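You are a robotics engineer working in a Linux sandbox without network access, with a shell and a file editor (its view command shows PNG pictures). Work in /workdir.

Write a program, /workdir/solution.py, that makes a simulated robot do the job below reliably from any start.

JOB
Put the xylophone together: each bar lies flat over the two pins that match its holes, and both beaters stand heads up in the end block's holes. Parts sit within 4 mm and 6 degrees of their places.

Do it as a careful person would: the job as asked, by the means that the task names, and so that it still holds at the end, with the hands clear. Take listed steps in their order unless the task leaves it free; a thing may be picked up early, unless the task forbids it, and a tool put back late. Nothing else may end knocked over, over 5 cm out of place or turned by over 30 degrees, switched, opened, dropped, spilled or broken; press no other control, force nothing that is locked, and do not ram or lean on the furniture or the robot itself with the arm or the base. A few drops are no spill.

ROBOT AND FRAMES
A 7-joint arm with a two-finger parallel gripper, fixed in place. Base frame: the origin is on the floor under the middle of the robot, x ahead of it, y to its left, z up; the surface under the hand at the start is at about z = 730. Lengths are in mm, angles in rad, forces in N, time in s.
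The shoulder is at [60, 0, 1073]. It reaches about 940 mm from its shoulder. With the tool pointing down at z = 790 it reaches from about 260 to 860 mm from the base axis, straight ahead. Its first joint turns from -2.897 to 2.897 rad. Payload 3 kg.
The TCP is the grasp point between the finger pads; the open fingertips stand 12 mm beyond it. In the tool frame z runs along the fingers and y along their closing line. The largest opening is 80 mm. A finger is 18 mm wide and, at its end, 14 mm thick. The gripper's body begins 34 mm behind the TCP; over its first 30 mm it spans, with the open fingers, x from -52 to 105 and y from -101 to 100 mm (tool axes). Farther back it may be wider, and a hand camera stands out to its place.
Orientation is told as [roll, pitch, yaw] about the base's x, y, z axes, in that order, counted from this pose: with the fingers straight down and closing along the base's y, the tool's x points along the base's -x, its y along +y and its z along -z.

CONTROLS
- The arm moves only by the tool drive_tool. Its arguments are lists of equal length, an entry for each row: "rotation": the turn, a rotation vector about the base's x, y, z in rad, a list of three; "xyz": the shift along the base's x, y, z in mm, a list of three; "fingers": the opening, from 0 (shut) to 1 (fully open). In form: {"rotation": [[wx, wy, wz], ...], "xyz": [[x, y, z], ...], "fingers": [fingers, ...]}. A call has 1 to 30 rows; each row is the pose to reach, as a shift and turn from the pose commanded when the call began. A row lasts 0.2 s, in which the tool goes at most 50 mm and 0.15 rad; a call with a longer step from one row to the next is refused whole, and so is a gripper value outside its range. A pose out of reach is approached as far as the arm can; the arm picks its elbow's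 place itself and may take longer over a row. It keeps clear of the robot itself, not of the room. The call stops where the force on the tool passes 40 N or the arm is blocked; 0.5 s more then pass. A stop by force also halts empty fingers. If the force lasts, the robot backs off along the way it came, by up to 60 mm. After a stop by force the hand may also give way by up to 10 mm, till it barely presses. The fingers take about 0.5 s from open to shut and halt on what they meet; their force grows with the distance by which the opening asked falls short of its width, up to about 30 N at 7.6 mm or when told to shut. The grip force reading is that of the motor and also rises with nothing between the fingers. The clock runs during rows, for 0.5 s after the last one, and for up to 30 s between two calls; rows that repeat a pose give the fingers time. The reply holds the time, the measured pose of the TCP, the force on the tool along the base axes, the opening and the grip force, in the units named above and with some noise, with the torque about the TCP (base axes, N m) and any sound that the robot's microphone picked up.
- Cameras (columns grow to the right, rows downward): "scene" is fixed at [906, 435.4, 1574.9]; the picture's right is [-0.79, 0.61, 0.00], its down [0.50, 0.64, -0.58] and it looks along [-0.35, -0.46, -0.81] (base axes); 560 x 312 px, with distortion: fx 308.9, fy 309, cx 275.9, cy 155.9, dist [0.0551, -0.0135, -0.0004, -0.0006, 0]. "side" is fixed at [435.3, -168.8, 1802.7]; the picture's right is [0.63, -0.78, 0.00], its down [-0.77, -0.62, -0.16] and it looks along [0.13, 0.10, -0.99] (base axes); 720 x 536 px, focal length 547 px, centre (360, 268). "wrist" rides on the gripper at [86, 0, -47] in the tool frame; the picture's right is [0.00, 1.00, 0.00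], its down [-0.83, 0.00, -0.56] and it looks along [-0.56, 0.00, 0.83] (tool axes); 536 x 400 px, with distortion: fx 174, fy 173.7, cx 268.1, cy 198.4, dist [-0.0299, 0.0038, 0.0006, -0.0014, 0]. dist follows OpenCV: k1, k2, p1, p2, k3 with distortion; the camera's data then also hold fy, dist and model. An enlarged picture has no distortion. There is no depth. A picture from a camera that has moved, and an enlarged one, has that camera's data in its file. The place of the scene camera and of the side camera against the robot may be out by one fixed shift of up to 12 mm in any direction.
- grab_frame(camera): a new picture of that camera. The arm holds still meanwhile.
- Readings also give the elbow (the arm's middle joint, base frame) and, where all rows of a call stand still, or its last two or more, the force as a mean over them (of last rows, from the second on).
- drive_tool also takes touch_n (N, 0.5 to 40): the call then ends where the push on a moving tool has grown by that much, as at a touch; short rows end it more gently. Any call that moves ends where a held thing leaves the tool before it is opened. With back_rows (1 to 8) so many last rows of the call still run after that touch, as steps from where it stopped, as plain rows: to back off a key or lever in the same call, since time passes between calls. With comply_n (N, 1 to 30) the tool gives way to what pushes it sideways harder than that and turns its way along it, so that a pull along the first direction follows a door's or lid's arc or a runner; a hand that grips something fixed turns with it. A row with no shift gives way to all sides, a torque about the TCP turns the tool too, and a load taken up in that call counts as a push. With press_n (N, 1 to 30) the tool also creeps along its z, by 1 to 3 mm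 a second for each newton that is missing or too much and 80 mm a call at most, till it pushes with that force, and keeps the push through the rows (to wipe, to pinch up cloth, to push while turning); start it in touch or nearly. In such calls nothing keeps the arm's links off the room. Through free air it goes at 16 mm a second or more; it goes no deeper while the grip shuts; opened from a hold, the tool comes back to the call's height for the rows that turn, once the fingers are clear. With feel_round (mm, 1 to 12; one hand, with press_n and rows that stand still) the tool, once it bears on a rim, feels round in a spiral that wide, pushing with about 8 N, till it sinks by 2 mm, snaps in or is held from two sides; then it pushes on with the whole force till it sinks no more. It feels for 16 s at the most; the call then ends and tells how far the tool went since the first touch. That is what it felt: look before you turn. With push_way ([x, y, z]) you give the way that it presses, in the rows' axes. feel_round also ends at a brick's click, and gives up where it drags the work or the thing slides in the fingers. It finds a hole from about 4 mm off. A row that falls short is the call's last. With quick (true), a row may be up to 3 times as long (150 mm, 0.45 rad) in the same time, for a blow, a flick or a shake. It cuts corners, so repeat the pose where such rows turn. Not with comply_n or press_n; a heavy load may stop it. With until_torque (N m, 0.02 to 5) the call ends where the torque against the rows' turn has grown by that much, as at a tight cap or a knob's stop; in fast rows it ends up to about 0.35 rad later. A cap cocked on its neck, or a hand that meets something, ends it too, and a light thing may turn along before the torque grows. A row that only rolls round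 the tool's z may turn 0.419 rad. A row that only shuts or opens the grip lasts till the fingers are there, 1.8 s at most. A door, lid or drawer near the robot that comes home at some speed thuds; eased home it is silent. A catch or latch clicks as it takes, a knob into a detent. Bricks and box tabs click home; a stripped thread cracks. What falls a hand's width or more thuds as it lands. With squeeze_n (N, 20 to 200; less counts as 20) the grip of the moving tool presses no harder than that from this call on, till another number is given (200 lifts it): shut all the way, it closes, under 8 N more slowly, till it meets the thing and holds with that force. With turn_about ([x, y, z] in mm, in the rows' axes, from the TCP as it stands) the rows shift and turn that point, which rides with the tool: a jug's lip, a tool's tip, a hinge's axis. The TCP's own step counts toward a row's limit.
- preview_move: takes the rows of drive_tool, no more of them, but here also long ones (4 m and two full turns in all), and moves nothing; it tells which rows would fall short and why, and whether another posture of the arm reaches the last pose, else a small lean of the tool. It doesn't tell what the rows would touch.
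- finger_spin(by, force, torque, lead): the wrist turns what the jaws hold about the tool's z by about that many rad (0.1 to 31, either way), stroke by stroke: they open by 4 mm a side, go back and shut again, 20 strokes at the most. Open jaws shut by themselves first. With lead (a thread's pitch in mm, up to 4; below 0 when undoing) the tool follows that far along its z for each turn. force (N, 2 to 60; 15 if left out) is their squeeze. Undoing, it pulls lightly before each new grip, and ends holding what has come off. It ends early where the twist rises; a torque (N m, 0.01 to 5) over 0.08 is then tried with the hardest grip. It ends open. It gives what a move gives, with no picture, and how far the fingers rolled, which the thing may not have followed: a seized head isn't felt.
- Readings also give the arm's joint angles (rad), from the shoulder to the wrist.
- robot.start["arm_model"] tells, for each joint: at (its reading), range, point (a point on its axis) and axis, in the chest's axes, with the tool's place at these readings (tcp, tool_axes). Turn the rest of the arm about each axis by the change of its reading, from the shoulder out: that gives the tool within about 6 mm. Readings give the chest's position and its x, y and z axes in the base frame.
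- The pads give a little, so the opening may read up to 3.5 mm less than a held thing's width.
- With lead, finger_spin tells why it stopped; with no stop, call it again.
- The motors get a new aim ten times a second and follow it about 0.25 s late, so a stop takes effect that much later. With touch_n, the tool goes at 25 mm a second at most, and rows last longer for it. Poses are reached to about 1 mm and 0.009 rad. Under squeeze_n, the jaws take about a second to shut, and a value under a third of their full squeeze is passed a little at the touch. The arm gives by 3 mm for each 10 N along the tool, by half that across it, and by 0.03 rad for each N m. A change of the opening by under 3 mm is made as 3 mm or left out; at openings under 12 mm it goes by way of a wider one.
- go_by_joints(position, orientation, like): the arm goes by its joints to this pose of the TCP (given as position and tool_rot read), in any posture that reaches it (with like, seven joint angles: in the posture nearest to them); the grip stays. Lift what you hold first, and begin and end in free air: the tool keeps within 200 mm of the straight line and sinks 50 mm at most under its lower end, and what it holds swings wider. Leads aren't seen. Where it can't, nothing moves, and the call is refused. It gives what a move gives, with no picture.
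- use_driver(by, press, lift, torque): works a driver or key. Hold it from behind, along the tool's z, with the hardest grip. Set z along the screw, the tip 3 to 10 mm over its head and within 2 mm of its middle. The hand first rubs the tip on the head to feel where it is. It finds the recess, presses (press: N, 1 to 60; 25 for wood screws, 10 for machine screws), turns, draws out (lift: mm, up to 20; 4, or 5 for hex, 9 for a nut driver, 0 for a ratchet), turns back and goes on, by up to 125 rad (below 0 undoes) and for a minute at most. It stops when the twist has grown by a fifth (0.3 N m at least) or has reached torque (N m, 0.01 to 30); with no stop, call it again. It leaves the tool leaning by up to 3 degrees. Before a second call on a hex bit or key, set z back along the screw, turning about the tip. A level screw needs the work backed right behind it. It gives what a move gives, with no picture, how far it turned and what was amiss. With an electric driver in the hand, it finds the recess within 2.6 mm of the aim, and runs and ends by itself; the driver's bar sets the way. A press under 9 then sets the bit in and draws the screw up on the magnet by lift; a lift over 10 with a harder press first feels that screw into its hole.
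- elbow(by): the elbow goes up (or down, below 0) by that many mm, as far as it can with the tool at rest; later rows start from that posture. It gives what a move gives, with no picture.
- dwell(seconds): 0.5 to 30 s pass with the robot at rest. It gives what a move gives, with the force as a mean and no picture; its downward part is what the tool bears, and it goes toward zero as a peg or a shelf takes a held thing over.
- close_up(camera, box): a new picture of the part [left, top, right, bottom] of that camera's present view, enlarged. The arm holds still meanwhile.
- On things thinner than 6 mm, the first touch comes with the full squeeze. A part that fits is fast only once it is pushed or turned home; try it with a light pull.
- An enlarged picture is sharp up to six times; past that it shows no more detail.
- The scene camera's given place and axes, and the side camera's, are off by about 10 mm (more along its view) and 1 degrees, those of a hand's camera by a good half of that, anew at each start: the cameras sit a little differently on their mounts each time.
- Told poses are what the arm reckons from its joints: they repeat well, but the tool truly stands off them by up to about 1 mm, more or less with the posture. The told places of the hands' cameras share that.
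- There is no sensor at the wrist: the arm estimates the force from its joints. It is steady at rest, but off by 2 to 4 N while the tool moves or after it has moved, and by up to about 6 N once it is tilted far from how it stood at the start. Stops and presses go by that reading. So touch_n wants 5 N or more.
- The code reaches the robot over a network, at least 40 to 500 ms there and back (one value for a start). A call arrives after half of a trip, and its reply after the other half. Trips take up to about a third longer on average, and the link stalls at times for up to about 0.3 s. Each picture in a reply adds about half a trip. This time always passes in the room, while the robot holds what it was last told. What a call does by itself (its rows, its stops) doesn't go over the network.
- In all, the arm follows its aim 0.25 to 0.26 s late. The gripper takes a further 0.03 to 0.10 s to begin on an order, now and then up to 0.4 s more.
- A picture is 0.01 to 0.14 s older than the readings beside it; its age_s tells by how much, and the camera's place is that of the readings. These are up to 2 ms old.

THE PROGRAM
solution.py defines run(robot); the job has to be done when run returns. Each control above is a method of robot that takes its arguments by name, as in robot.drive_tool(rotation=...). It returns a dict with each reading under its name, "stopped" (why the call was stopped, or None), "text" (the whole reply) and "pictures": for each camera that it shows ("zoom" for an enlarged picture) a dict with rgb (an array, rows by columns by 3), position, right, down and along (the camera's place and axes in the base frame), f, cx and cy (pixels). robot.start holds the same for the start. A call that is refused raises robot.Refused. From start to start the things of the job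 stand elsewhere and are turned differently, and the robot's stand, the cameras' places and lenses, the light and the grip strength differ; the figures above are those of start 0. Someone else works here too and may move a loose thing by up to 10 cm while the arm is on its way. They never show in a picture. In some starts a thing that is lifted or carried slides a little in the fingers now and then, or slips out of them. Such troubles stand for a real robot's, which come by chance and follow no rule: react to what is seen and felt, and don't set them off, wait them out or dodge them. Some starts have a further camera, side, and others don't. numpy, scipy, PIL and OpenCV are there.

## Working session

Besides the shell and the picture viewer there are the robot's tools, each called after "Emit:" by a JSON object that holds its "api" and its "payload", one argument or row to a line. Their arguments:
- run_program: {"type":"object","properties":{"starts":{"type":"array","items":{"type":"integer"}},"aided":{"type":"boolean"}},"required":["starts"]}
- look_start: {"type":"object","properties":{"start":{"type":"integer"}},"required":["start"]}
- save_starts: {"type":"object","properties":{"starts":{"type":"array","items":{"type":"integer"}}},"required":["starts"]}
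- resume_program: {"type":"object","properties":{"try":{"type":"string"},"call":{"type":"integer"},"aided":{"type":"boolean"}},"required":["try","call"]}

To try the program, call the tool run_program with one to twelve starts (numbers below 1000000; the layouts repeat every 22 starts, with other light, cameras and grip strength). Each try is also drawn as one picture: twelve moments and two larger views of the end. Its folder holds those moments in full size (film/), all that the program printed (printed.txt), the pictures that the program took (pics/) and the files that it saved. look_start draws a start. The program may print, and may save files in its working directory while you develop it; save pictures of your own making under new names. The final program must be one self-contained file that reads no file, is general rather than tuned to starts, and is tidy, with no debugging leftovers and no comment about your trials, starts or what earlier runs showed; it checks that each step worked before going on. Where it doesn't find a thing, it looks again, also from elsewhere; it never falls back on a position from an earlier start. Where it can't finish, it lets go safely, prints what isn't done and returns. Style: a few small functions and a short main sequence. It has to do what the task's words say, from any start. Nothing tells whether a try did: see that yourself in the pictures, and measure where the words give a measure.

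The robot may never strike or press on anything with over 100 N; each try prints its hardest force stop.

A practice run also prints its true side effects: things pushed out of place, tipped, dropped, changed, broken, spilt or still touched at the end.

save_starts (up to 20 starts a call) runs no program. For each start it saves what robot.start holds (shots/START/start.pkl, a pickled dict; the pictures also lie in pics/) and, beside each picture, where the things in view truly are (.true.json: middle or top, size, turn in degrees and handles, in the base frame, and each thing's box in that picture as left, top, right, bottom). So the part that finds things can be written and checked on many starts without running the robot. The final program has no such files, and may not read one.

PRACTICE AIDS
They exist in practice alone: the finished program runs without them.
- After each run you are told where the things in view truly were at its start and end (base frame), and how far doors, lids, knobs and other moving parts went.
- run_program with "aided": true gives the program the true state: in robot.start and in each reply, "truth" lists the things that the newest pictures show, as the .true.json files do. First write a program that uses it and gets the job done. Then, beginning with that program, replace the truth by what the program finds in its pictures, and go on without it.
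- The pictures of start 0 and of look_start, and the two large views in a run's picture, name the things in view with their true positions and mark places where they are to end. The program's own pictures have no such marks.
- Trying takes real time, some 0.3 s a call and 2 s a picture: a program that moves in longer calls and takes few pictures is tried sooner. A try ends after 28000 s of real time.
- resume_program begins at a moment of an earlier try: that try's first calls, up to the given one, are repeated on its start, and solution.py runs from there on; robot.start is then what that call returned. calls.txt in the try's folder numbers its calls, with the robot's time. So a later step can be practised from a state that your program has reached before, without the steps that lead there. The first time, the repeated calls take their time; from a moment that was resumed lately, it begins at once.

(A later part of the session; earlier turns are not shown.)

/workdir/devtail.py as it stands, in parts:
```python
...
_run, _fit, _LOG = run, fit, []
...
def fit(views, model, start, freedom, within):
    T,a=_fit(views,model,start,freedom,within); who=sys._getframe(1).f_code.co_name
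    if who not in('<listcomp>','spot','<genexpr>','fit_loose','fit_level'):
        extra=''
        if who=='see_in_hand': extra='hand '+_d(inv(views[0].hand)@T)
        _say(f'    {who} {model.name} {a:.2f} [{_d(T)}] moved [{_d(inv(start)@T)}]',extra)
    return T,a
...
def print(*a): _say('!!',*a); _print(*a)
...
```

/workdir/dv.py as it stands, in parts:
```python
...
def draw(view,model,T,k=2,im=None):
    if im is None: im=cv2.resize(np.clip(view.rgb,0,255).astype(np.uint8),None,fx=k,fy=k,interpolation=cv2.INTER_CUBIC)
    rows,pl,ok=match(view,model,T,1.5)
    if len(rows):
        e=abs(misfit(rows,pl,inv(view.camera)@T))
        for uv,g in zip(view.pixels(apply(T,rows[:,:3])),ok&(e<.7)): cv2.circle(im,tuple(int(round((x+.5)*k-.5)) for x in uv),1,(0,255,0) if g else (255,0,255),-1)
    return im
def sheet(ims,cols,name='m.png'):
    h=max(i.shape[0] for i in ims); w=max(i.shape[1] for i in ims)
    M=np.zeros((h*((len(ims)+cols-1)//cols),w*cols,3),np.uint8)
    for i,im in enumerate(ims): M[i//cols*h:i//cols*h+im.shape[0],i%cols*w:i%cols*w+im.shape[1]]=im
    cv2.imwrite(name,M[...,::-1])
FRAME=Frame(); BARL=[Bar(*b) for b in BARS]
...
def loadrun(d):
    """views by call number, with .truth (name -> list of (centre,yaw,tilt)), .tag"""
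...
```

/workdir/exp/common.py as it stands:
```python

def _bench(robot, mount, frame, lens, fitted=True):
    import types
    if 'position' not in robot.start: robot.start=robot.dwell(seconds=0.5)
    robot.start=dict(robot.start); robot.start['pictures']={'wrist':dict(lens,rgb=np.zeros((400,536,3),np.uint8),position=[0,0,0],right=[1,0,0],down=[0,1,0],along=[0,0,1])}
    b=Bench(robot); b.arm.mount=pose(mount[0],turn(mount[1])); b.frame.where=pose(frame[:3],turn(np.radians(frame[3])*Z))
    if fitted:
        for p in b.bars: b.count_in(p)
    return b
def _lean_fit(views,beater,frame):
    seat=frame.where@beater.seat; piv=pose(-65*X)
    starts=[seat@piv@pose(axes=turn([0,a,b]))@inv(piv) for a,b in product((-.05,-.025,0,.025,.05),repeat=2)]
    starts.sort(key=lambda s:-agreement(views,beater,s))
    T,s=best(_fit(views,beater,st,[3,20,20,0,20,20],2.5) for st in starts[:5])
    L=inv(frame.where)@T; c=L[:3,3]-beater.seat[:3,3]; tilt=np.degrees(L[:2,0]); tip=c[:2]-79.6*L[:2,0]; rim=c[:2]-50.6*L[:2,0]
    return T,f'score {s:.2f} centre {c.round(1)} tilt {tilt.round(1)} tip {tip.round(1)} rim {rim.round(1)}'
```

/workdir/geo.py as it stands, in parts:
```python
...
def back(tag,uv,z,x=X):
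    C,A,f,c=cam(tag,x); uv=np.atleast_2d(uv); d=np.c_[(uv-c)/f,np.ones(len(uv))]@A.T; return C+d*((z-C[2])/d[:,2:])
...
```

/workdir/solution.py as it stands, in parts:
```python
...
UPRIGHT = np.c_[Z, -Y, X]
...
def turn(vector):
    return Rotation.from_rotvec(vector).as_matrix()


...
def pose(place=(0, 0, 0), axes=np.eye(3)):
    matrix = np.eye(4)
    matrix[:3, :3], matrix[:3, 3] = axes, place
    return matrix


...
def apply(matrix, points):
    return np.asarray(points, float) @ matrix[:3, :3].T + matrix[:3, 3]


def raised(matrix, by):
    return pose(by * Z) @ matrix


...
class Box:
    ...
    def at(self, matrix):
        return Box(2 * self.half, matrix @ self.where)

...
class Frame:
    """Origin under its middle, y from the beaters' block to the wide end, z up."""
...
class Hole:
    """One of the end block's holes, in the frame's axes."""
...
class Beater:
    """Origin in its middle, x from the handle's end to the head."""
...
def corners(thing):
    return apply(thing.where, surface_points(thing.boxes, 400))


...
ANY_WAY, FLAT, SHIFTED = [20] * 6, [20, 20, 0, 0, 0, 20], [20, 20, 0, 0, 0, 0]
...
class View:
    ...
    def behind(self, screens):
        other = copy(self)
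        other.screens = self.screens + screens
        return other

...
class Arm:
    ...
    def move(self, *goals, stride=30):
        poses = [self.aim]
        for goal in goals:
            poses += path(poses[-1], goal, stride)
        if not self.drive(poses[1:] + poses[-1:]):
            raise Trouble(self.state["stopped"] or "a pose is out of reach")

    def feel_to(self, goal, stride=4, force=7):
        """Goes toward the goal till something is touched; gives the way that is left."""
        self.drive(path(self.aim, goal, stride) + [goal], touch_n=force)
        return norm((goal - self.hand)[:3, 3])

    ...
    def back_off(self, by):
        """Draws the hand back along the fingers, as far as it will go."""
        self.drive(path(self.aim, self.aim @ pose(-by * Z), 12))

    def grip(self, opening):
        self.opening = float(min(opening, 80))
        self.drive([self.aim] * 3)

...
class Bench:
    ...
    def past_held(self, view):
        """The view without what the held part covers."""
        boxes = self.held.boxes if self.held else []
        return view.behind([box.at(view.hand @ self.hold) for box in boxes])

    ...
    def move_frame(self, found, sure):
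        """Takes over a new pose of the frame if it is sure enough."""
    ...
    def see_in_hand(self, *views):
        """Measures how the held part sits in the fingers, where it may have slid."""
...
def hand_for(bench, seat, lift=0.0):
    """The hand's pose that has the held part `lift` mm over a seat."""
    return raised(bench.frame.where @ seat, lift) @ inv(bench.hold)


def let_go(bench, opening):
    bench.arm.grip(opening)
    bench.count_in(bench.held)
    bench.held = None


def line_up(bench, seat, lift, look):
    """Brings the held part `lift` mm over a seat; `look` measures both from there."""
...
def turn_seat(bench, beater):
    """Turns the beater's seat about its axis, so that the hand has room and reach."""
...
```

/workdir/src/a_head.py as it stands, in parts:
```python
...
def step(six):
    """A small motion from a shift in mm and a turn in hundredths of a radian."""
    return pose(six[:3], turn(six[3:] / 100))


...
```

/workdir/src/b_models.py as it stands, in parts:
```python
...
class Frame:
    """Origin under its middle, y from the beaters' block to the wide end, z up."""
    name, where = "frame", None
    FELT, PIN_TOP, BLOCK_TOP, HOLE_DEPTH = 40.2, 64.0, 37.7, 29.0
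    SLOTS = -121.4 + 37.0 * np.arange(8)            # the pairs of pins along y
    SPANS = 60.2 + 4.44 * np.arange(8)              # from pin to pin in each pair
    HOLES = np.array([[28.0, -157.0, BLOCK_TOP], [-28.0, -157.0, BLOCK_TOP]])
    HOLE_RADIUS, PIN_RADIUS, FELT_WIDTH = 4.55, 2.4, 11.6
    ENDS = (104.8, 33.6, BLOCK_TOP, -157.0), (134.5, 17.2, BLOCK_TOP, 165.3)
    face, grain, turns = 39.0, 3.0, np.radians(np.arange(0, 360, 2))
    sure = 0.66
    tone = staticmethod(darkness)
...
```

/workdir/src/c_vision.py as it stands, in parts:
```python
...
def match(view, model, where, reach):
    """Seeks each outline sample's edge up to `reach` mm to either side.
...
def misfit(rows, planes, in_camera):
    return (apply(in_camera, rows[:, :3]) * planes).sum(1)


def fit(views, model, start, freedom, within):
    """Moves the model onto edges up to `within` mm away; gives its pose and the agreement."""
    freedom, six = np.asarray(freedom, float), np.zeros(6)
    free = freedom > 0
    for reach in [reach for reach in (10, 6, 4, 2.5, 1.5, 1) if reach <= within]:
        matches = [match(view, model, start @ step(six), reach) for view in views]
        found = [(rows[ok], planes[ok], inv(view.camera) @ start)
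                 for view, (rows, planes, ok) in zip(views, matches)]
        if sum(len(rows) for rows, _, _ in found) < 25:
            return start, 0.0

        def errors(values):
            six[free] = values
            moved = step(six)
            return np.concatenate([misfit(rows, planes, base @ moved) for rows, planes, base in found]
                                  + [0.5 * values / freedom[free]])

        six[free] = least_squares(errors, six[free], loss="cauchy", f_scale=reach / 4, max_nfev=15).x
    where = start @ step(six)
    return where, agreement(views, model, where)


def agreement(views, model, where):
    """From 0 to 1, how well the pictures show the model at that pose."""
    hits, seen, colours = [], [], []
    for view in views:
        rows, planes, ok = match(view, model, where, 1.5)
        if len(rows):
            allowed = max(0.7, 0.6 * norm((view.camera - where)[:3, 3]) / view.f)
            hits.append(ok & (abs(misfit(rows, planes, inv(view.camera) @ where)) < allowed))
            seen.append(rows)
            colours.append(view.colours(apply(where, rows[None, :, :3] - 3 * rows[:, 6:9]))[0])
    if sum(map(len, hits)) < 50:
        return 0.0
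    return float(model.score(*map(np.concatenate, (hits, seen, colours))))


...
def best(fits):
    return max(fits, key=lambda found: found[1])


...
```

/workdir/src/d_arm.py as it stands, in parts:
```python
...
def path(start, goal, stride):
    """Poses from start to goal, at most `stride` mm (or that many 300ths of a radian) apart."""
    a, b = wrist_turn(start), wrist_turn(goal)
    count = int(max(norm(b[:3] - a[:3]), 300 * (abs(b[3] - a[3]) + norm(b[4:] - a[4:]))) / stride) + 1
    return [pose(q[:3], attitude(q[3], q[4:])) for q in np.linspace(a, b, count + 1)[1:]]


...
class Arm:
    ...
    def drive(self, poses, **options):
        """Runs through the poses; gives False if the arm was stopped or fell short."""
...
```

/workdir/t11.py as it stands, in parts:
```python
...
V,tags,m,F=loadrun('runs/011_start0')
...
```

```bash
cd /workdir; cat > exp/e1.py <<'E'

def _run(robot):
    b=_bench(robot,([71.67,-1.56,-30.68],[-0.47196,-0.46477,1.51634]),[625.8,-181.0,741.5,0.2],dict(f=174.,cx=268.1,cy=198.4))
    arm,frame=b.arm,b.frame; be=b.beaters[0]; arm.opening=0.0
    be.seat=pose(Frame.HOLES[0]+(79.6-29)*Z,UPRIGHT)
    b.held=be; b.hold=pose([-14.9,0,1.0]); turn_seat(b,be)
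    hole,depth=np.r_[be.seat[:2,3],frame.BLOCK_TOP],29
    def look():
        view = arm.look(apply(frame.where, hole + 18 * np.vstack([np.eye(3), -np.eye(3)])))
        b.see_in_hand(arm.look(), view)
        return b.move_frame(fit([b.past_held(view)], Hole(hole), frame.where, SHIFTED, 4), Hole.sure)
    for tip,lean,press in VARIANTS:
        line_up(b,be.seat@pose([0,9,-5]),depth+10,look)
        arm.move(*[hand_for(b,be.seat,depth+g) for g in (10,4)],stride=4)
        arm.feel_to(hand_for(b,be.seat,4),stride=2)
        t=pose(apply(be.seat,Beater.TIP)); lean=np.radians(lean)
        seat=pose([*tip,0])@t@pose(axes=turn([-lean[1],lean[0],0]))@inv(t)@be.seat
        if press: arm.feel_to(hand_for(b,seat,-4),stride=1)
        else: arm.move(hand_for(b,seat,1.2),stride=1)
        L=inv(frame.where)@arm.hand@b.hold
        print('VARIANT',tip,np.degrees(lean),press,'held: centre',(L[:3,3]-be.seat[:3,3]).round(1),'tilt',np.degrees(L[:2,0]).round(1))
        hand=arm.aim; hold=b.hold
        let_go(b,24); arm.back_off(40); back=arm.aim
        def see():
            v=arm.look(corners(be)); return v.behind([x.at(frame.where) for x in frame.ends])
        def truth(): return [(t['centre'],t['tilt']) for t in _LOG[-1][2].get('truth') or [] if 'beater' in t['name'] and t['centre'][2]>800]
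        v0=see(); print('  first ',_lean_fit([v0],be,frame)[1],truth())
        vs=[]
        for a in (.7,-.3):
            ax=pose(be.where[:3,3]); arm.move(raised(ax@pose(axes=turn(a*Z))@inv(ax)@back@pose(-20*Z),30)); vs.append(see())
        print('  stereo',_lean_fit(vs,be,frame)[1],truth())
        arm.move(back); robot.dwell(seconds=20)
        v1=see(); print('  later ',_lean_fit([v1],be,frame)[1],truth())
        T=_lean_fit([v1]+vs,be,frame)[0]
        arm.move(hand,stride=8); arm.grip(0); b.held=be; frame.fitted.discard(be)
        arm.move(raised(arm.aim,depth+10),stride=4)
        b.see_in_hand(arm.look())
VARIANTS=[((0,0),(0,0),True),((0,0),(0,0),False),((0,0),(0,0),True),((0,0),(0,0),False),((0,0),(1,1),False),((0,0),(-1,-1),False),((0,0),(0,1),False),((0,0),(-1,0),False)]
E
cat > mkexp.sh <<'E'
#!/bin/bash
cd /workdir; cat src/*.py devtail.py exp/common.py exp/$1.py > solution.py; python -c "import ast;ast.parse(open('solution.py').read())"
E
chmod +x mkexp.sh; cp solution.py bak/solution_014.py; ./mkexp.sh e1
```

```text
(no output)
```

Emit:
{"api": "resume_program", "payload": {
  "try": "014_start21",
  "call": 154,
  "aided": true
}}

```text
start 21: the program ran to its end; ended at 337 s after 10 calls; force stops 0; side effects: none; picture: runs/015_start21/film.png
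truly, at the start (base frame, mm): red xylophone bar middle [547.0, 115.0, 755.0], turned -90.0 degrees; orange xylophone bar middle [612.0, -475.0, 755.0], turned -90.0 degrees; yellow xylophone bar middle [677.0, 115.0, 755.0], turned -90.0 degrees; green xylophone bar middle [482.0, -475.0, 755.0], turned -90.0 degrees; teal xylophone bar middle [677.0, -475.0, 755.0], turned -90.0 degrees; blue xylophone bar middle [482.0, 115.0, 755.0], turned -90.0 degrees; purple xylophone bar middle [547.0, -475.0, 755.0], turned -90.0 degrees; pink xylophone bar middle [612.0, 115.0, 755.0], turned -90.0 degrees; xylophone beater middle [743.0, 105.0, 762.0], turned 0.0 degrees; xylophone beater middle [743.0, -465.0, 762.0], turned 180.0 degrees; xylophone frame middle [627.0, -180.0, 774.0], turned -90.0 degrees; plywood board middle [607.0, -180.0, 746.0], turned -90.0 degrees
truly, at the end (base frame, mm): red xylophone bar middle [627.0, -43.0, 788.0], turned 180.0 degrees; orange xylophone bar middle [627.0, -80.0, 788.0], turned 0.0 degrees; yellow xylophone bar middle [627.0, -116.0, 788.0], turned 180.0 degrees; green xylophone bar middle [627.0, -153.0, 788.0], turned 0.0 degrees; teal xylophone bar middle [627.0, -189.0, 788.0], turned 0.0 degrees; blue xylophone bar middle [627.0, -226.0, 788.0], turned -180.0 degrees; purple xylophone bar middle [627.0, -264.0, 788.0], turned 0.0 degrees; pink xylophone bar middle [626.0, -302.0, 788.0], turned -180.0 degrees; xylophone beater middle [654.0, -336.0, 830.0], turned -111.0 degrees; xylophone beater middle [743.0, -465.0, 762.0], turned 180.0 degrees; xylophone frame middle [627.0, -180.0, 774.0], turned -90.0 degrees; plywood board middle [607.0, -180.0, 746.0], turned -90.0 degrees; red t-shirt middle [919.0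, -467.0, 761.0], its own corners (two of the hem, then the upper outer ends) [[896.0, -496.0, 731.0], [904.0, -432.0, 731.0], [895.0, -380.0, 731.0], [957.0, -506.0, 731.0]], the middle of its top edge [931.0, -445.0, 788.0], 20% lying open; folded blue t-shirt middle [892.0, -715.0, 761.0], turned -94.0 degrees; folded yellow t-shirt middle [893.0, -723.0, 740.0], turned -95.0 degrees
truly, parts that move: top right linen drawer slides from 0 (shut) to 304 (open) mm: 0 at the start, 0 to 0 on the way, 0 at the end
VARIANT (0, 0) [0. 0.] True held: centre [0.4 0.1 0.8] tilt [-0.1  0.2]
  first  score 0.99 centre [-1.3  0.9  1. ] tilt [-0.5  1.3] tip [-0.6 -0.9] rim [-0.9 -0.2] [([654.0, -336.0, 830.0], 1)]
Traceback (most recent call last):
  File "solution.py", line 1222, in run
    try: _run(_R(robot))
         ~~~~^^^^^^^^^^^
  File "solution.py", line 1272, in _run
    ax=pose(be.where[:3,3]); arm.move(raised(ax@pose(axes=turn(a*Z))@inv(ax)@back@pose(-20*Z),30)); vs.append(see())
                             ~~~~~~~~^^^^^^^^^^^^^^^^^^^^^^^^^^^^^^^^^^^^^^^^^^^^^^^^^^^^^^^^^^^^^
  File "solution.py", line 619, in move
    raise Trouble(self.state["stopped"] or "a pose is out of reach")
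<run_path>.Trouble: a pose is out of reach
```

```bash
cd /workdir; sed -i 's/for a in (.7,-.3):/for a in (.15,-.7):/; s/arm.move(raised(ax@pose(axes=turn(a\*Z))@inv(ax)@back@pose(-20\*Z),30))/arm.drive(path(arm.aim,raised(ax@pose(axes=turn(a*Z))@inv(ax)@back@pose(-20*Z),30),30))/' exp/e1.py; ./mkexp.sh e1; tail -3 runs/015_start21/trace.txt | cut -c1-100; grep REACH runs/015_start21/trace.txt
```

```text
    raise Trouble(self.state["stopped"] or "a pose is out of reach")
<run_path>.Trouble: a pose is out of reach

10 drive_tool move<_run<<module> 19 t 337.3 [642.3, -380.5, 858.2] [3.4, -2.4, 1.7] w 23.6 q [-0.8, 1.6, -0.5, 0.4, 1.8, 2.1, 1.1]  REACH
```

Emit:
{"api": "resume_program", "payload": {
  "try": "014_start21",
  "call": 154,
  "aided": true
}}

```text
start 21: the program ran to its end; ended at 776 s after 168 calls; force stops 0; side effects: xylo beater0 is still touched; picture: runs/016_start21/film.png
truly, at the start (base frame, mm): red xylophone bar middle [547.0, 115.0, 755.0], turned -90.0 degrees; orange xylophone bar middle [612.0, -475.0, 755.0], turned -90.0 degrees; yellow xylophone bar middle [677.0, 115.0, 755.0], turned -90.0 degrees; green xylophone bar middle [482.0, -475.0, 755.0], turned -90.0 degrees; teal xylophone bar middle [677.0, -475.0, 755.0], turned -90.0 degrees; blue xylophone bar middle [482.0, 115.0, 755.0], turned -90.0 degrees; purple xylophone bar middle [547.0, -475.0, 755.0], turned -90.0 degrees; pink xylophone bar middle [612.0, 115.0, 755.0], turned -90.0 degrees; xylophone beater middle [743.0, 105.0, 762.0], turned 0.0 degrees; xylophone beater middle [743.0, -465.0, 762.0], turned 180.0 degrees; xylophone frame middle [627.0, -180.0, 774.0], turned -90.0 degrees; plywood board middle [607.0, -180.0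, 746.0], turned -90.0 degrees
truly, at the end (base frame, mm): red xylophone bar middle [627.0, -43.0, 788.0], turned 179.0 degrees; orange xylophone bar middle [627.0, -80.0, 788.0], turned 0.0 degrees; yellow xylophone bar middle [627.0, -116.0, 788.0], turned 180.0 degrees; green xylophone bar middle [627.0, -153.0, 788.0], turned 0.0 degrees; teal xylophone bar middle [626.0, -189.0, 788.0], turned 0.0 degrees; blue xylophone bar middle [626.0, -226.0, 788.0], turned 180.0 degrees; purple xylophone bar middle [626.0, -264.0, 788.0], turned 0.0 degrees; pink xylophone bar middle [625.0, -302.0, 788.0], turned 180.0 degrees; xylophone beater middle [653.0, -336.0, 868.0], turned -106.0 degrees; xylophone beater middle [743.0, -465.0, 762.0], turned 180.0 degrees; xylophone frame middle [626.0, -180.0, 774.0], turned -90.0 degrees; plywood board middle [607.0, -180.0, 746.0], turned -90.0 degrees; red t-shirt middle [919.0, -467.0, 761.0], its own corners (two of the hem, then the upper outer ends) [[896.0, -496.0, 731.0], [904.0, -432.0, 731.0], [895.0, -380.0, 731.0], [957.0, -506.0, 731.0]], the middle of its top edge [931.0, -445.0, 788.0], 20% lying open
.2 -0.8  1. ] tilt [ 1.7 -0.6] tip [-0.1  0. ] rim [ 0.7 -0.3] [([657.0, -338.0, 830.0], 2)]
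  stereo score 0.95 centre [ 2.3 -0.6  0.7] tilt [ 1.6 -0.6] tip [0.1 0.2] rim [ 0.9 -0. ] [([657.0, -338.0, 830.0], 2)]
  later  score 0.97 centre [ 2.2 -0.8  0.9] tilt [ 1.6 -0.7] tip [0.  0.2] rim [ 0.8 -0.1] [([657.0, -338.0, 830.0], 2)]
VARIANT (0, 0) [0. 0.] False held: centre [-0.  -0.2  1.2] tilt [0.2 0. ]
  first  score 0.96 centre [ 2.4 -3.4  1.1] tilt [ 2.5 -1.5] tip [-1.1 -1.3] rim [ 0.2 -2. ] [([658.0, -339.0, 830.0], 3)]
  stereo score 0.94 centre [ 2.9 -2.1  1.1] tilt [ 2.3 -1.6] tip [-0.3  0.2] rim [ 0.9 -0.7] [([658.0, -339.0, 830.0], 3)]
  later  score 0.96 centre [ 2.7 -2.   0.9] tilt [ 2.4 -1.7] tip [-0.7  0.3] rim [ 0.5 -0.5] [([658.0, -339.0, 830.0], 3)]
VARIANT (0, 0) [1. 1.] False held: centre [1.8 1.1 1.1] tilt [0.9 0.9]
  first  score 0.96 centre [2.3 1.4 1.2] tilt [1.1 0.9] tip [0.7 0.1] rim [1.3 0.6] [([657.0, -336.0, 830.0], 2)]
  stereo score 0.93 centre [2.1 1.3 0.6] tilt [1.3 1. ] tip [ 0.3 -0.1] rim [0.9 0.4] [([657.0, -336.0, 830.0], 2)]
  later  score 1.00 centre [2.  1.2 0.8] tilt [1.1 0.9] tip [0.4 0. ] rim [1.  0.5] [([657.0, -336.0, 830.0], 2)]
VARIANT (0, 0) [-1. -1.] False held: centre [-1.3 -1.2  2. ] tilt [-0.9 -0.9]
  first  score 0.94 centre [-1.8 -2.5  1. ] tilt [-1.9 -2.8] tip [0.8 1.4] rim [-0.1 -0.1] [([653.0, -340.0, 830.0], 3)]
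  stereo score 0.92 centre [-1.  -2.5  0.8] tilt [-1.8 -2.5] tip [1.4 1. ] rim [ 0.5 -0.3] [([653.0, -340.0, 830.0], 3)]
  later  score 0.94 centre [-1.8 -2.9  1. ] tilt [-1.8 -2.6] tip [0.7 0.7] rim [-0.2 -0.6] [([653.0, -340.0, 830.0], 3)]
VARIANT (0, 0) [0. 1.] False held: centre [-0.7  1.3  1. ] tilt [-0.1  0.9]
  first  score 0.97 centre [2.5 1.6 1.2] tilt [2.8 2.1] tip [-1.3 -1.4] rim [ 0.1 -0.3] [([657.0, -335.0, 830.0], 3)]
  stereo score 0.93 centre [2.7 1.7 1.2] tilt [2.6 1.9] tip [-0.8 -0.9] rim [0.5 0.1] [([657.0, -335.0, 830.0], 3)]
  later  score 0.97 centre [2.7 1.6 1. ] tilt [2.7 2.1] tip [-1.  -1.2] rim [ 0.4 -0.2] [([657.0, -335.0, 830.0], 3)]
VARIANT (0, 0) [-1.  0.] False held: centre [-1.   0.   1.4] tilt [-0.7 -0.3]
  first  score 0.93 centre [-0.6 -0.1  1. ] tilt [0.5 1. ] tip [-1.2 -1.4] rim [-1.  -0.9] [([654.0, -336.0, 830.0], 0)]
  stereo score 0.94 centre [0.  0.9 1.3] tilt [0.1 0.5] tip [-0.1  0.1] rim [-0.1  0.4] [([654.0, -336.0, 830.0], 0)]
  later  score 0.92 centre [-0.9 -0.1  0.8] tilt [0.6 1.1] tip [-1.7 -1.6] rim [-1.4 -1.1] [([654.0, -336.0, 830.0], 0)]
```

```bash
cd /workdir; cat runs/016_start21/printed.txt; grep -E "look hole" runs/016_start21/trace.txt | cut -c1-100
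```

```text
VARIANT (0, 0) [0. 0.] True held: centre [ 0.6 -0.1  0.8] tilt [-0.1  0.2]
  first  score 0.94 centre [-0.9  1.1  0.8] tilt [-0.7  0.9] tip [ 0.1 -0.2] rim [-0.3  0.3] [([654.0, -336.0, 830.0], 1)]
  stereo score 0.80 centre [-1.1  1.2  1.3] tilt [-0.6  1. ] tip [-0.3 -0.2] rim [-0.6  0.3] [([654.0, -336.0, 830.0], 1)]
  later  score 0.97 centre [-0.7  1.3  1. ] tilt [-0.7  0.9] tip [0.3 0.1] rim [-0.   0.5] [([654.0, -336.0, 830.0], 1)]
VARIANT (0, 0) [0. 0.] False held: centre [0.1 0.4 1.6] tilt [-0.  -0.2]
  first  score 0.96 centre [ 2.  -2.6  1.2] tilt [ 1.4 -2.4] tip [0.1 0.7] rim [ 0.8 -0.5] [([657.0, -340.0, 830.0], 3)]
  stereo score 0.93 centre [ 2.2 -2.3  0.8] tilt [ 1.4 -2.4] tip [0.3 1.1] rim [ 1.  -0.1] [([657.0, -340.0, 830.0], 3)]
  later  score 0.94 centre [ 1.7 -2.7  1. ] tilt [ 1.5 -2.4] tip [-0.3  0.5] rim [ 0.4 -0.7] [([657.0, -340.0, 830.0], 3)]
VARIANT (0, 0) [0. 0.] True held: centre [0.2 0.1 1. ] tilt [-0.  -0.2]
  first  score 0.96 centre [ 2.2 -0.8  1. ] tilt [ 1.7 -0.6] tip [-0.1  0. ] rim [ 0.7 -0.3] [([657.0, -338.0, 830.0], 2)]
  stereo score 0.95 centre [ 2.3 -0.6  0.7] tilt [ 1.6 -0.6] tip [0.1 0.2] rim [ 0.9 -0. ] [([657.0, -338.0, 830.0], 2)]
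  later  score 0.97 centre [ 2.2 -0.8  0.9] tilt [ 1.6 -0.7] tip [0.  0.2] rim [ 0.8 -0.1] [([657.0, -338.0, 830.0], 2)]
VARIANT (0, 0) [0. 0.] False held: centre [-0.  -0.2  1.2] tilt [0.2 0. ]
  first  score 0.96 centre [ 2.4 -3.4  1.1] tilt [ 2.5 -1.5] tip [-1.1 -1.3] rim [ 0.2 -2. ] [([658.0, -339.0, 830.0], 3)]
  stereo score 0.94 centre [ 2.9 -2.1  1.1] tilt [ 2.3 -1.6] tip [-0.3  0.2] rim [ 0.9 -0.7] [([658.0, -339.0, 830.0], 3)]
  later  score 0.96 centre [ 2.7 -2.   0.9] tilt [ 2.4 -1.7] tip [-0.7  0.3] rim [ 0.5 -0.5] [([658.0, -339.0, 830.0], 3)]
VARIANT (0, 0) [1. 1.] False held: centre [1.8 1.1 1.1] tilt [0.9 0.9]
  first  score 0.96 centre [2.3 1.4 1.2] tilt [1.1 0.9] tip [0.7 0.1] rim [1.3 0.6] [([657.0, -336.0, 830.0], 2)]
  stereo score 0.93 centre [2.1 1.3 0.6] tilt [1.3 1. ] tip [ 0.3 -0.1] rim [0.9 0.4] [([657.0, -336.0, 830.0], 2)]
  later  score 1.00 centre [2.  1.2 0.8] tilt [1.1 0.9] tip [0.4 0. ] rim [1.  0.5] [([657.0, -336.0, 830.0], 2)]
VARIANT (0, 0) [-1. -1.] False held: centre [-1.3 -1.2  2. ] tilt [-0.9 -0.9]
  first  score 0.94 centre [-1.8 -2.5  1. ] tilt [-1.9 -2.8] tip [0.8 1.4] rim [-0.1 -0.1] [([653.0, -340.0, 830.0], 3)]
  stereo score 0.92 centre [-1.  -2.5  0.8] tilt [-1.8 -2.5] tip [1.4 1. ] rim [ 0.5 -0.3] [([653.0, -340.0, 830.0], 3)]
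  later  score 0.94 centre [-1.8 -2.9  1. ] tilt [-1.8 -2.6] tip [0.7 0.7] rim [-0.2 -0.6] [([653.0, -340.0, 830.0], 3)]
VARIANT (0, 0) [0. 1.] False held: centre [-0.7  1.3  1. ] tilt [-0.1  0.9]
  first  score 0.97 centre [2.5 1.6 1.2] tilt [2.8 2.1] tip [-1.3 -1.4] rim [ 0.1 -0.3] [([657.0, -335.0, 830.0], 3)]
  stereo score 0.93 centre [2.7 1.7 1.2] tilt [2.6 1.9] tip [-0.8 -0.9] rim [0.5 0.1] [([657.0, -335.0, 830.0], 3)]
  later  score 0.97 centre [2.7 1.6 1. ] tilt [2.7 2.1] tip [-1.  -1.2] rim [ 0.4 -0.2] [([657.0, -335.0, 830.0], 3)]
VARIANT (0, 0) [-1.  0.] False held: centre [-1.   0.   1.4] tilt [-0.7 -0.3]
  first  score 0.93 centre [-0.6 -0.1  1. ] tilt [0.5 1. ] tip [-1.2 -1.4] rim [-1.  -0.9] [([654.0, -336.0, 830.0], 0)]
  stereo score 0.94 centre [0.  0.9 1.3] tilt [0.1 0.5] tip [-0.1  0.1] rim [-0.1  0.4] [([654.0, -336.0, 830.0], 0)]
  later  score 0.92 centre [-0.9 -0.1  0.8] tilt [0.6 1.1] tip [-1.7 -1.6] rim [-1.4 -1.1] [([654.0, -336.0, 830.0], 0)]
    look hole 0.93 [625.9 -180.7 741.5 0.2 0.0 0.0] moved [0.1 0.3 0.0 0.0 0.0 0.0] 
    look hole 1.00 [626.0 -180.8 741.5 0.2 0.0 0.0] moved [0.1 -0.2 0.0 0.0 0.0 0.0] 
    look hole 1.00 [626.0 -180.8 741.5 0.2 0.0 0.0] moved [-0.0 0.1 0.0 0.0 0.0 0.0] 
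    look hole 1.00 [625.8 -180.7 741.5 0.2 0.0 0.0] moved [-0.2 0.0 0.0 0.0 0.0 0.0] 
    look hole 0.97 [625.7 -180.6 741.5 0.2 0.0 0.0] moved [-0.1 0.2 0.0 0.0 0.0 0.0] 
    look hole 0.97 [625.7 -180.6 741.5 0.2 0.0 0.0] moved [-0.0 -0.1 0.0 0.0 0.0 0.0] 
    look hole 1.00 [625.0 -180.5 741.5 0.2 0.0 0.0] moved [-0.7 0.2 0.0 0.0 0.0 0.0] 
    look hole 0.99 [624.7 -180.7 741.5 0.2 0.0 0.0] moved [-0.2 -0.2 0.0 0.0 0.0 0.0] 
```

```bash
cd /workdir; python - <<'E'
s=open('exp/e1.py').read()
a=s.index("        v0=see()"); b=s.index("        arm.move(hand,stride=8)")
s=s[:a]+'''        v0=see(); tr=truth()
        arm.move(raised(back,55)); v1=see()
        ax=pose(be.where[:3,3]); arm.drive(path(arm.aim,raised(ax@pose(axes=turn(-.8*Z))@inv(ax)@back@pose(-20*Z),30),30)); v2=see()
        print('  two  ',_lean_fit([v0,v1],be,frame)[1]); print('  three',_lean_fit([v0,v1,v2],be,frame)[1],tr)
        arm.move(back)
'''+s[b:]
s=s[:s.index('VARIANTS=[(')]+"VARIANTS=[((0,0),l,True) for l in [(0,0),(1.2,0),(0,1.2),(-1.2,0),(0,0),(0,-1.2),(.85,.85),(-.85,-.85),(0,0),(1.2,0),(0,1.2),(-1.2,0),(0,0),(0,-1.2)]]\n"
open('exp/e2.py','w').write(s)
E
./mkexp.sh e2
```

```text
(no output)
```

Emit:
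{"api": "resume_program", "payload": {
  "try": "014_start21",
  "call": 154,
  "aided": true
}}

```text
start 21: the program ran to its end; ended at 1039 s after 308 calls; force stops 0; side effects: xylo beater0 is still touched; picture: runs/017_start21/film.png
truly, at the start (base frame, mm): red xylophone bar middle [547.0, 115.0, 755.0], turned -90.0 degrees; orange xylophone bar middle [612.0, -475.0, 755.0], turned -90.0 degrees; yellow xylophone bar middle [677.0, 115.0, 755.0], turned -90.0 degrees; green xylophone bar middle [482.0, -475.0, 755.0], turned -90.0 degrees; teal xylophone bar middle [677.0, -475.0, 755.0], turned -90.0 degrees; blue xylophone bar middle [482.0, 115.0, 755.0], turned -90.0 degrees; purple xylophone bar middle [547.0, -475.0, 755.0], turned -90.0 degrees; pink xylophone bar middle [612.0, 115.0, 755.0], turned -90.0 degrees; xylophone beater middle [743.0, 105.0, 762.0], turned 0.0 degrees; xylophone beater middle [743.0, -465.0, 762.0], turned 180.0 degrees; xylophone frame middle [627.0, -180.0, 774.0], turned -90.0 degrees; plywood board middle [607.0, -180.0, 746.0], turned -90.0 degrees
truly, at the end (base frame, mm): red xylophone bar middle [627.0, -43.0, 788.0], turned 180.0 degrees; orange xylophone bar middle [627.0, -80.0, 788.0], turned 0.0 degrees; yellow xylophone bar middle [627.0, -116.0, 788.0], turned 180.0 degrees; green xylophone bar middle [627.0, -153.0, 788.0], turned 0.0 degrees; teal xylophone bar middle [627.0, -189.0, 788.0], turned 0.0 degrees; blue xylophone bar middle [627.0, -226.0, 788.0], turned -180.0 degrees; purple xylophone bar middle [627.0, -264.0, 788.0], turned 0.0 degrees; pink xylophone bar middle [626.0, -302.0, 788.0], turned -179.0 degrees; xylophone beater middle [656.0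, -337.0, 868.0], turned -100.0 degrees; xylophone beater middle [743.0, -465.0, 762.0], turned 180.0 degrees; xylophone frame middle [627.0, -180.0, 774.0], turned -90.0 degrees; plywood board middle [607.0, -180.0, 746.0], turned -90.0 degrees; red t-shirt middle [919.0, -467.0, 761.0], its own corners (two of the hem, then the upper outer ends) [[896.0, -496.0, 731.0], [904.0, -432.0, 731.0], [895.0, -380.0, 731.0], [957.0, -506.0, 731.0]], the middle of its top edge [931.0, -445.0, 788.0], 20% lying open
0.74 centre [-2.4 -3.3  1.5] tilt [1.6 2.5] tip [-4.7 -6.7] rim [-3.9 -5.5]
  three score 0.88 centre [-1.9 -2.7  1. ] tilt [1.5 2.2] tip [-4.  -5.7] rim [-3.3 -4.6] [([655.0, -337.0, 830.0], 0)]
VARIANT (0, 0) [0.85 0.85] True held: centre [1.  0.3 1.1] tilt [0.4 0.3]
  two   score 0.89 centre [ 1.6 -0.6  1. ] tilt [2.2 0.9] tip [-1.5 -1.8] rim [-0.4 -1.4]
  three score 0.85 centre [ 0.6 -1.6  1.1] tilt [3.  1.8] tip [-3.6 -4.1] rim [-2.1 -3.2] [([658.0, -337.0, 830.0], 2)]
VARIANT (0, 0) [-0.85 -0.85] True held: centre [-0.5 -1.3  1. ] tilt [-0.7 -0.6]
  two   score 0.91 centre [-2.  -1.5  1. ] tilt [-1.5 -0.6] tip [ 0.2 -0.6] rim [-0.6 -0.9]
  three score 0.92 centre [-2.9 -2.7  1. ] tilt [-0.8  0.4] tip [-1.8 -3.3] rim [-2.2 -3.1] [([653.0, -338.0, 830.0], 2)]
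VARIANT (0, 0) [0. 0.] True held: centre [ 0.3 -0.1  1. ] tilt [-0.  0.]
  two   score 0.88 centre [ 0.2 -4.9  1.3] tilt [ 3.2 -0.5] tip [-4.3 -4.2] rim [-2.6 -4.5]
  three score 0.84 centre [ 1.3 -3.9  1.1] tilt [ 2.4 -1.2] tip [-2.  -2.2] rim [-0.8 -2.8] [([658.0, -340.0, 830.0], 3)]
VARIANT (0, 0) [1.2 0. ] True held: centre [1.2 0.1 1. ] tilt [ 0.6 -0. ]
  two   score 0.90 centre [ 1.9 -1.7  1.4] tilt [ 2.4 -0.2] tip [-1.4 -1.5] rim [-0.2 -1.5]
  three score 0.88 centre [ 1.3 -2.2  1.3] tilt [2.9 0.4] tip [-2.7 -2.8] rim [-1.2 -2.6] [([658.0, -338.0, 830.0], 2)]
VARIANT (0, 0) [0.  1.2] True held: centre [0.2 1.  1.2] tilt [-0.1  0.9]
  two   score 0.91 centre [0.3 0.9 1. ] tilt [0.  1.2] tip [ 0.2 -0.7] rim [ 0.2 -0.1]
  three score 0.93 centre [-0.7 -0.2  1.1] tilt [0.7 2.2] tip [-1.7 -3.2] rim [-1.3 -2.1] [([655.0, -336.0, 830.0], 1)]
VARIANT (0, 0) [-1.2  0. ] True held: centre [-1.   0.3  1.2] tilt [-0.4 -0.1]
  two   score 0.93 centre [-1.7 -0.3  1.2] tilt [-1.1  0.3] tip [-0.2 -0.7] rim [-0.8 -0.6]
  three score 0.90 centre [-2.8 -1.6  1.1] tilt [-0.3  1.4] tip [-2.4 -3.6] rim [-2.5 -2.9] [([654.0, -337.0, 830.0], 1)]
VARIANT (0, 0) [0. 0.] True held: centre [ 0.1 -0.1  1.1] tilt [ 0.2 -0. ]
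  two   score 0.90 centre [ 0.4 -5.7  1.6] tilt [ 3.9 -1.4] tip [-5.  -3.8] rim [-3.1 -4.5]
  three score 0.85 centre [ 1.2 -5.   1.1] tilt [ 3.4 -1.6] tip [-3.6 -2.7] rim [-1.9 -3.5] [([658.0, -340.0, 830.0], 4)]
VARIANT (0, 0) [ 0.  -1.2] True held: centre [ 0.2 -1.   1. ] tilt [ 0.2 -0.8]
  two   score 0.86 centre [-2.2 -1.5  1. ] tilt [1.1 3.4] tip [-3.8 -6.3] rim [-3.2 -4.5]
  three score 0.92 centre [-2.2 -1.3  1. ] tilt [1.1 3.3] tip [-3.8 -5.8] rim [-3.2 -4.2] [([654.0, -336.0, 830.0], 1)]
```

```bash
cd /workdir; head -24 runs/017_start21/printed.txt
```

```text
VARIANT (0, 0) [0. 0.] True held: centre [ 0.4 -0.1  0.9] tilt [-0.1  0.2]
  two   score 0.91 centre [-1.  -1.3  0.8] tilt [0.8 2. ] tip [-2.1 -4. ] rim [-1.7 -3. ]
  three score 0.88 centre [-1.5 -1.8  1. ] tilt [1.1 2.3] tip [-3.  -4.9] rim [-2.5 -3.8] [([655.0, -337.0, 830.0], 0)]
VARIANT (0, 0) [1.2 0. ] True held: centre [ 1.3 -0.2  1.1] tilt [0.7 0.1]
  two   score 0.91 centre [-1.  -1.4  1.2] tilt [0.2 0.6] tip [-1.2 -2.2] rim [-1.2 -1.9]
  three score 0.90 centre [-1.4 -1.8  1.2] tilt [0.5 0.9] tip [-2.1 -3.1] rim [-1.9 -2.6] [([655.0, -338.0, 830.0], 0)]
VARIANT (0, 0) [0.  1.2] True held: centre [0.3 0.5 1. ] tilt [0.  0.7]
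  two   score 0.97 centre [-1.4  2.1  1.2] tilt [-2.7 -0.4] tip [2.3 2.6] rim [1.  2.4]
  three score 0.91 centre [-2.1  1.2  1. ] tilt [-2.   0.6] tip [0.7 0.4] rim [-0.3  0.7] [([653.0, -337.0, 830.0], 2)]
VARIANT (0, 0) [-1.2  0. ] True held: centre [-0.9 -0.3  0.9] tilt [-0.7  0.1]
  two   score 0.94 centre [-1.9  0.   1. ] tilt [-1.9 -0.2] tip [0.7 0.3] rim [-0.2  0.2]
  three score 0.91 centre [-3.  -1.3  1. ] tilt [-1.2  0.9] tip [-1.3 -2.5] rim [-1.9 -2.1] [([653.0, -337.0, 830.0], 2)]
VARIANT (0, 0) [0. 0.] True held: centre [ 0.1 -0.4  0.8] tilt [ 0.1 -0. ]
  two   score 0.89 centre [ 2.3 -2.8  1.1] tilt [ 3.1 -0.8] tip [-2.  -1.7] rim [-0.4 -2.1]
  three score 0.86 centre [ 2.1 -3.   1.1] tilt [ 3.2 -0.6] tip [-2.4 -2.1] rim [-0.7 -2.4] [([658.0, -339.0, 830.0], 3)]
VARIANT (0, 0) [ 0.  -1.2] True held: centre [-0.3 -1.1  1.1] tilt [-0.2 -0.8]
  two   score 0.74 centre [-2.4 -3.3  1.5] tilt [1.6 2.5] tip [-4.7 -6.7] rim [-3.9 -5.5]
  three score 0.88 centre [-1.9 -2.7  1. ] tilt [1.5 2.2] tip [-4.  -5.7] rim [-3.3 -4.6] [([655.0, -337.0, 830.0], 0)]
VARIANT (0, 0) [0.85 0.85] True held: centre [1.  0.3 1.1] tilt [0.4 0.3]
  two   score 0.89 centre [ 1.6 -0.6  1. ] tilt [2.2 0.9] tip [-1.5 -1.8] rim [-0.4 -1.4]
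  three score 0.85 centre [ 0.6 -1.6  1.1] tilt [3.  1.8] tip [-3.6 -4.1] rim [-2.1 -3.2] [([658.0, -337.0, 830.0], 2)]
VARIANT (0, 0) [-0.85 -0.85] True held: centre [-0.5 -1.3  1. ] tilt [-0.7 -0.6]
  two   score 0.91 centre [-2.  -1.5  1. ] tilt [-1.5 -0.6] tip [ 0.2 -0.6] rim [-0.6 -0.9]
  three score 0.92 centre [-2.9 -2.7  1. ] tilt [-0.8  0.4] tip [-1.8 -3.3] rim [-2.2 -3.1] [([653.0, -338.0, 830.0], 2)]
```

```bash
cd /workdir; python - <<'E'
import re
s=open('src/c_vision.py').read()
old=s[s.index('def fit(views'):s.index('def agreement')]
new='''def fit(views, model, start, freedom, within, about=np.eye(4)):
    """Moves the model onto edges up to `within` mm away; gives its pose and the agreement."""
    freedom, six = np.asarray(freedom, float), np.zeros(6)
    free = freedom > 0

    def moved():
        return start @ about @ step(six) @ inv(about)

    def errors(values):
        six[free] = values
        where = moved()
        return np.concatenate([misfit(rows[ok], planes[ok], inv(view.camera) @ where)
                               for view, (rows, planes, ok) in zip(views, matches)]
                              + [0.5 * values / freedom[free]])

    for reach in [reach for reach in (10, 6, 4, 2.5, 1.5, 1) if reach <= within]:
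        matches = [match(view, model, moved(), reach) for view in views]
        if sum(ok.sum() for _, _, ok in matches) < 25:
            return start, 0.0
        six[free] = least_squares(errors, six[free], loss="cauchy", f_scale=reach / 4, max_nfev=15).x
    return moved(), agreement(views, model, moved())


'''
open('src/c_vision.py','w').write(s.replace(old,new))
s=open('devtail.py').read()
s=s.replace("def fit(views, model, start, freedom, within):\n    T,a=_fit(views,model,start,freedom,within)","def fit(views, model, start, freedom, within, *k):\n    T,a=_fit(views,model,start,freedom,within,*k)")
open('devtail.py','w').write(s)
E
sed -i 's/HOLE_DEPTH = 40.2, 64.0, 37.7, 29.0/HOLE_DEPTH = 40.2, 64.0, 37.7, 28.0/' src/b_models.py
cat > t15.py <<'E'
from dv import *
d='runs/017_start21'; V,tags,m,F=loadrun(d); m=pose([71.67,-1.56,-30.68],turn([-0.47196,-0.46477,1.51634]))
tr=open(d+'/trace.txt').read(); ns=[n for n,t in tags.items() if t.startswith('see<')]
holes=[(mm.start(),list(map(float,mm.groups()))) for mm in re.finditer(r'look hole \S+ \[(\S+) (\S+) (\S+) (\S+)',tr)]
be=Beater(); seat=pose(Frame.HOLES[0]+(79.6-28)*Z,UPRIGHT); piv=pose(-69*X); ims=[]
def lf(vs,F,zf=.3):
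    S=F@seat; st=[S@piv@pose(axes=turn([0,a,b]))@inv(piv) for a,b in product((-.04,0,.04),repeat=2)]
    T,s=best(fit(vs,be,x,[zf,.3,.3,0,20,20],4,piv) for x in st)
    return T,f'{s:.2f} {((inv(F)@T)[:3,3]-seat[:3,3]).round(1)}'
for i in range(0,len(ns),3):
    p=tr.index(f'\n{ns[i]} look'); f=[h for q,h in holes if q<p][-1]; F=pose(f[:3],turn(np.radians(f[3])*Z))
    vs=[]
    for n in ns[i:i+3]:
        v=V[n]; v.camera=v.hand@m; vs.append(v.behind([x.at(F) for x in FRAME.ends]))
    t=[(np.array(t['centre'][:2])-[655,-337],t['tilt']) for t in V[ns[i]].truth if 'beater' in t['name'] and t['centre'][2]>800]
    r=[lf(x,F) for x in ([vs[0]],[vs[1]],[vs[2]],vs[:2])]
    print(t,*[x[1] for x in r],sep=' | ')
    if i in(0,12): ims+=[draw(v,be,r[3][0],1) for v in vs]
sheet(ims,3)
E
python t15.py
```

```text
Traceback (most recent call last):
  File "/workdir/t15.py", line 2, in <module>
    d='runs/017_start21'; V,tags,m,F=loadrun(d); m=pose([71.67,-1.56,-30.68],turn([-0.47196,-0.46477,1.51634]))
                                     ~~~~~~~^^^
  File "/workdir/dv.py", line 30, in loadrun
    m=pose(eval(mm[-1][0]),turn(eval(mm[-1][1]))) if mm else inv(H0)@camera_pose(start['pictures']['wrist'])
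                                                                                 ~~~~~~~~~~~~~~~~~^^^^^^^^^
KeyError: 'wrist'
```

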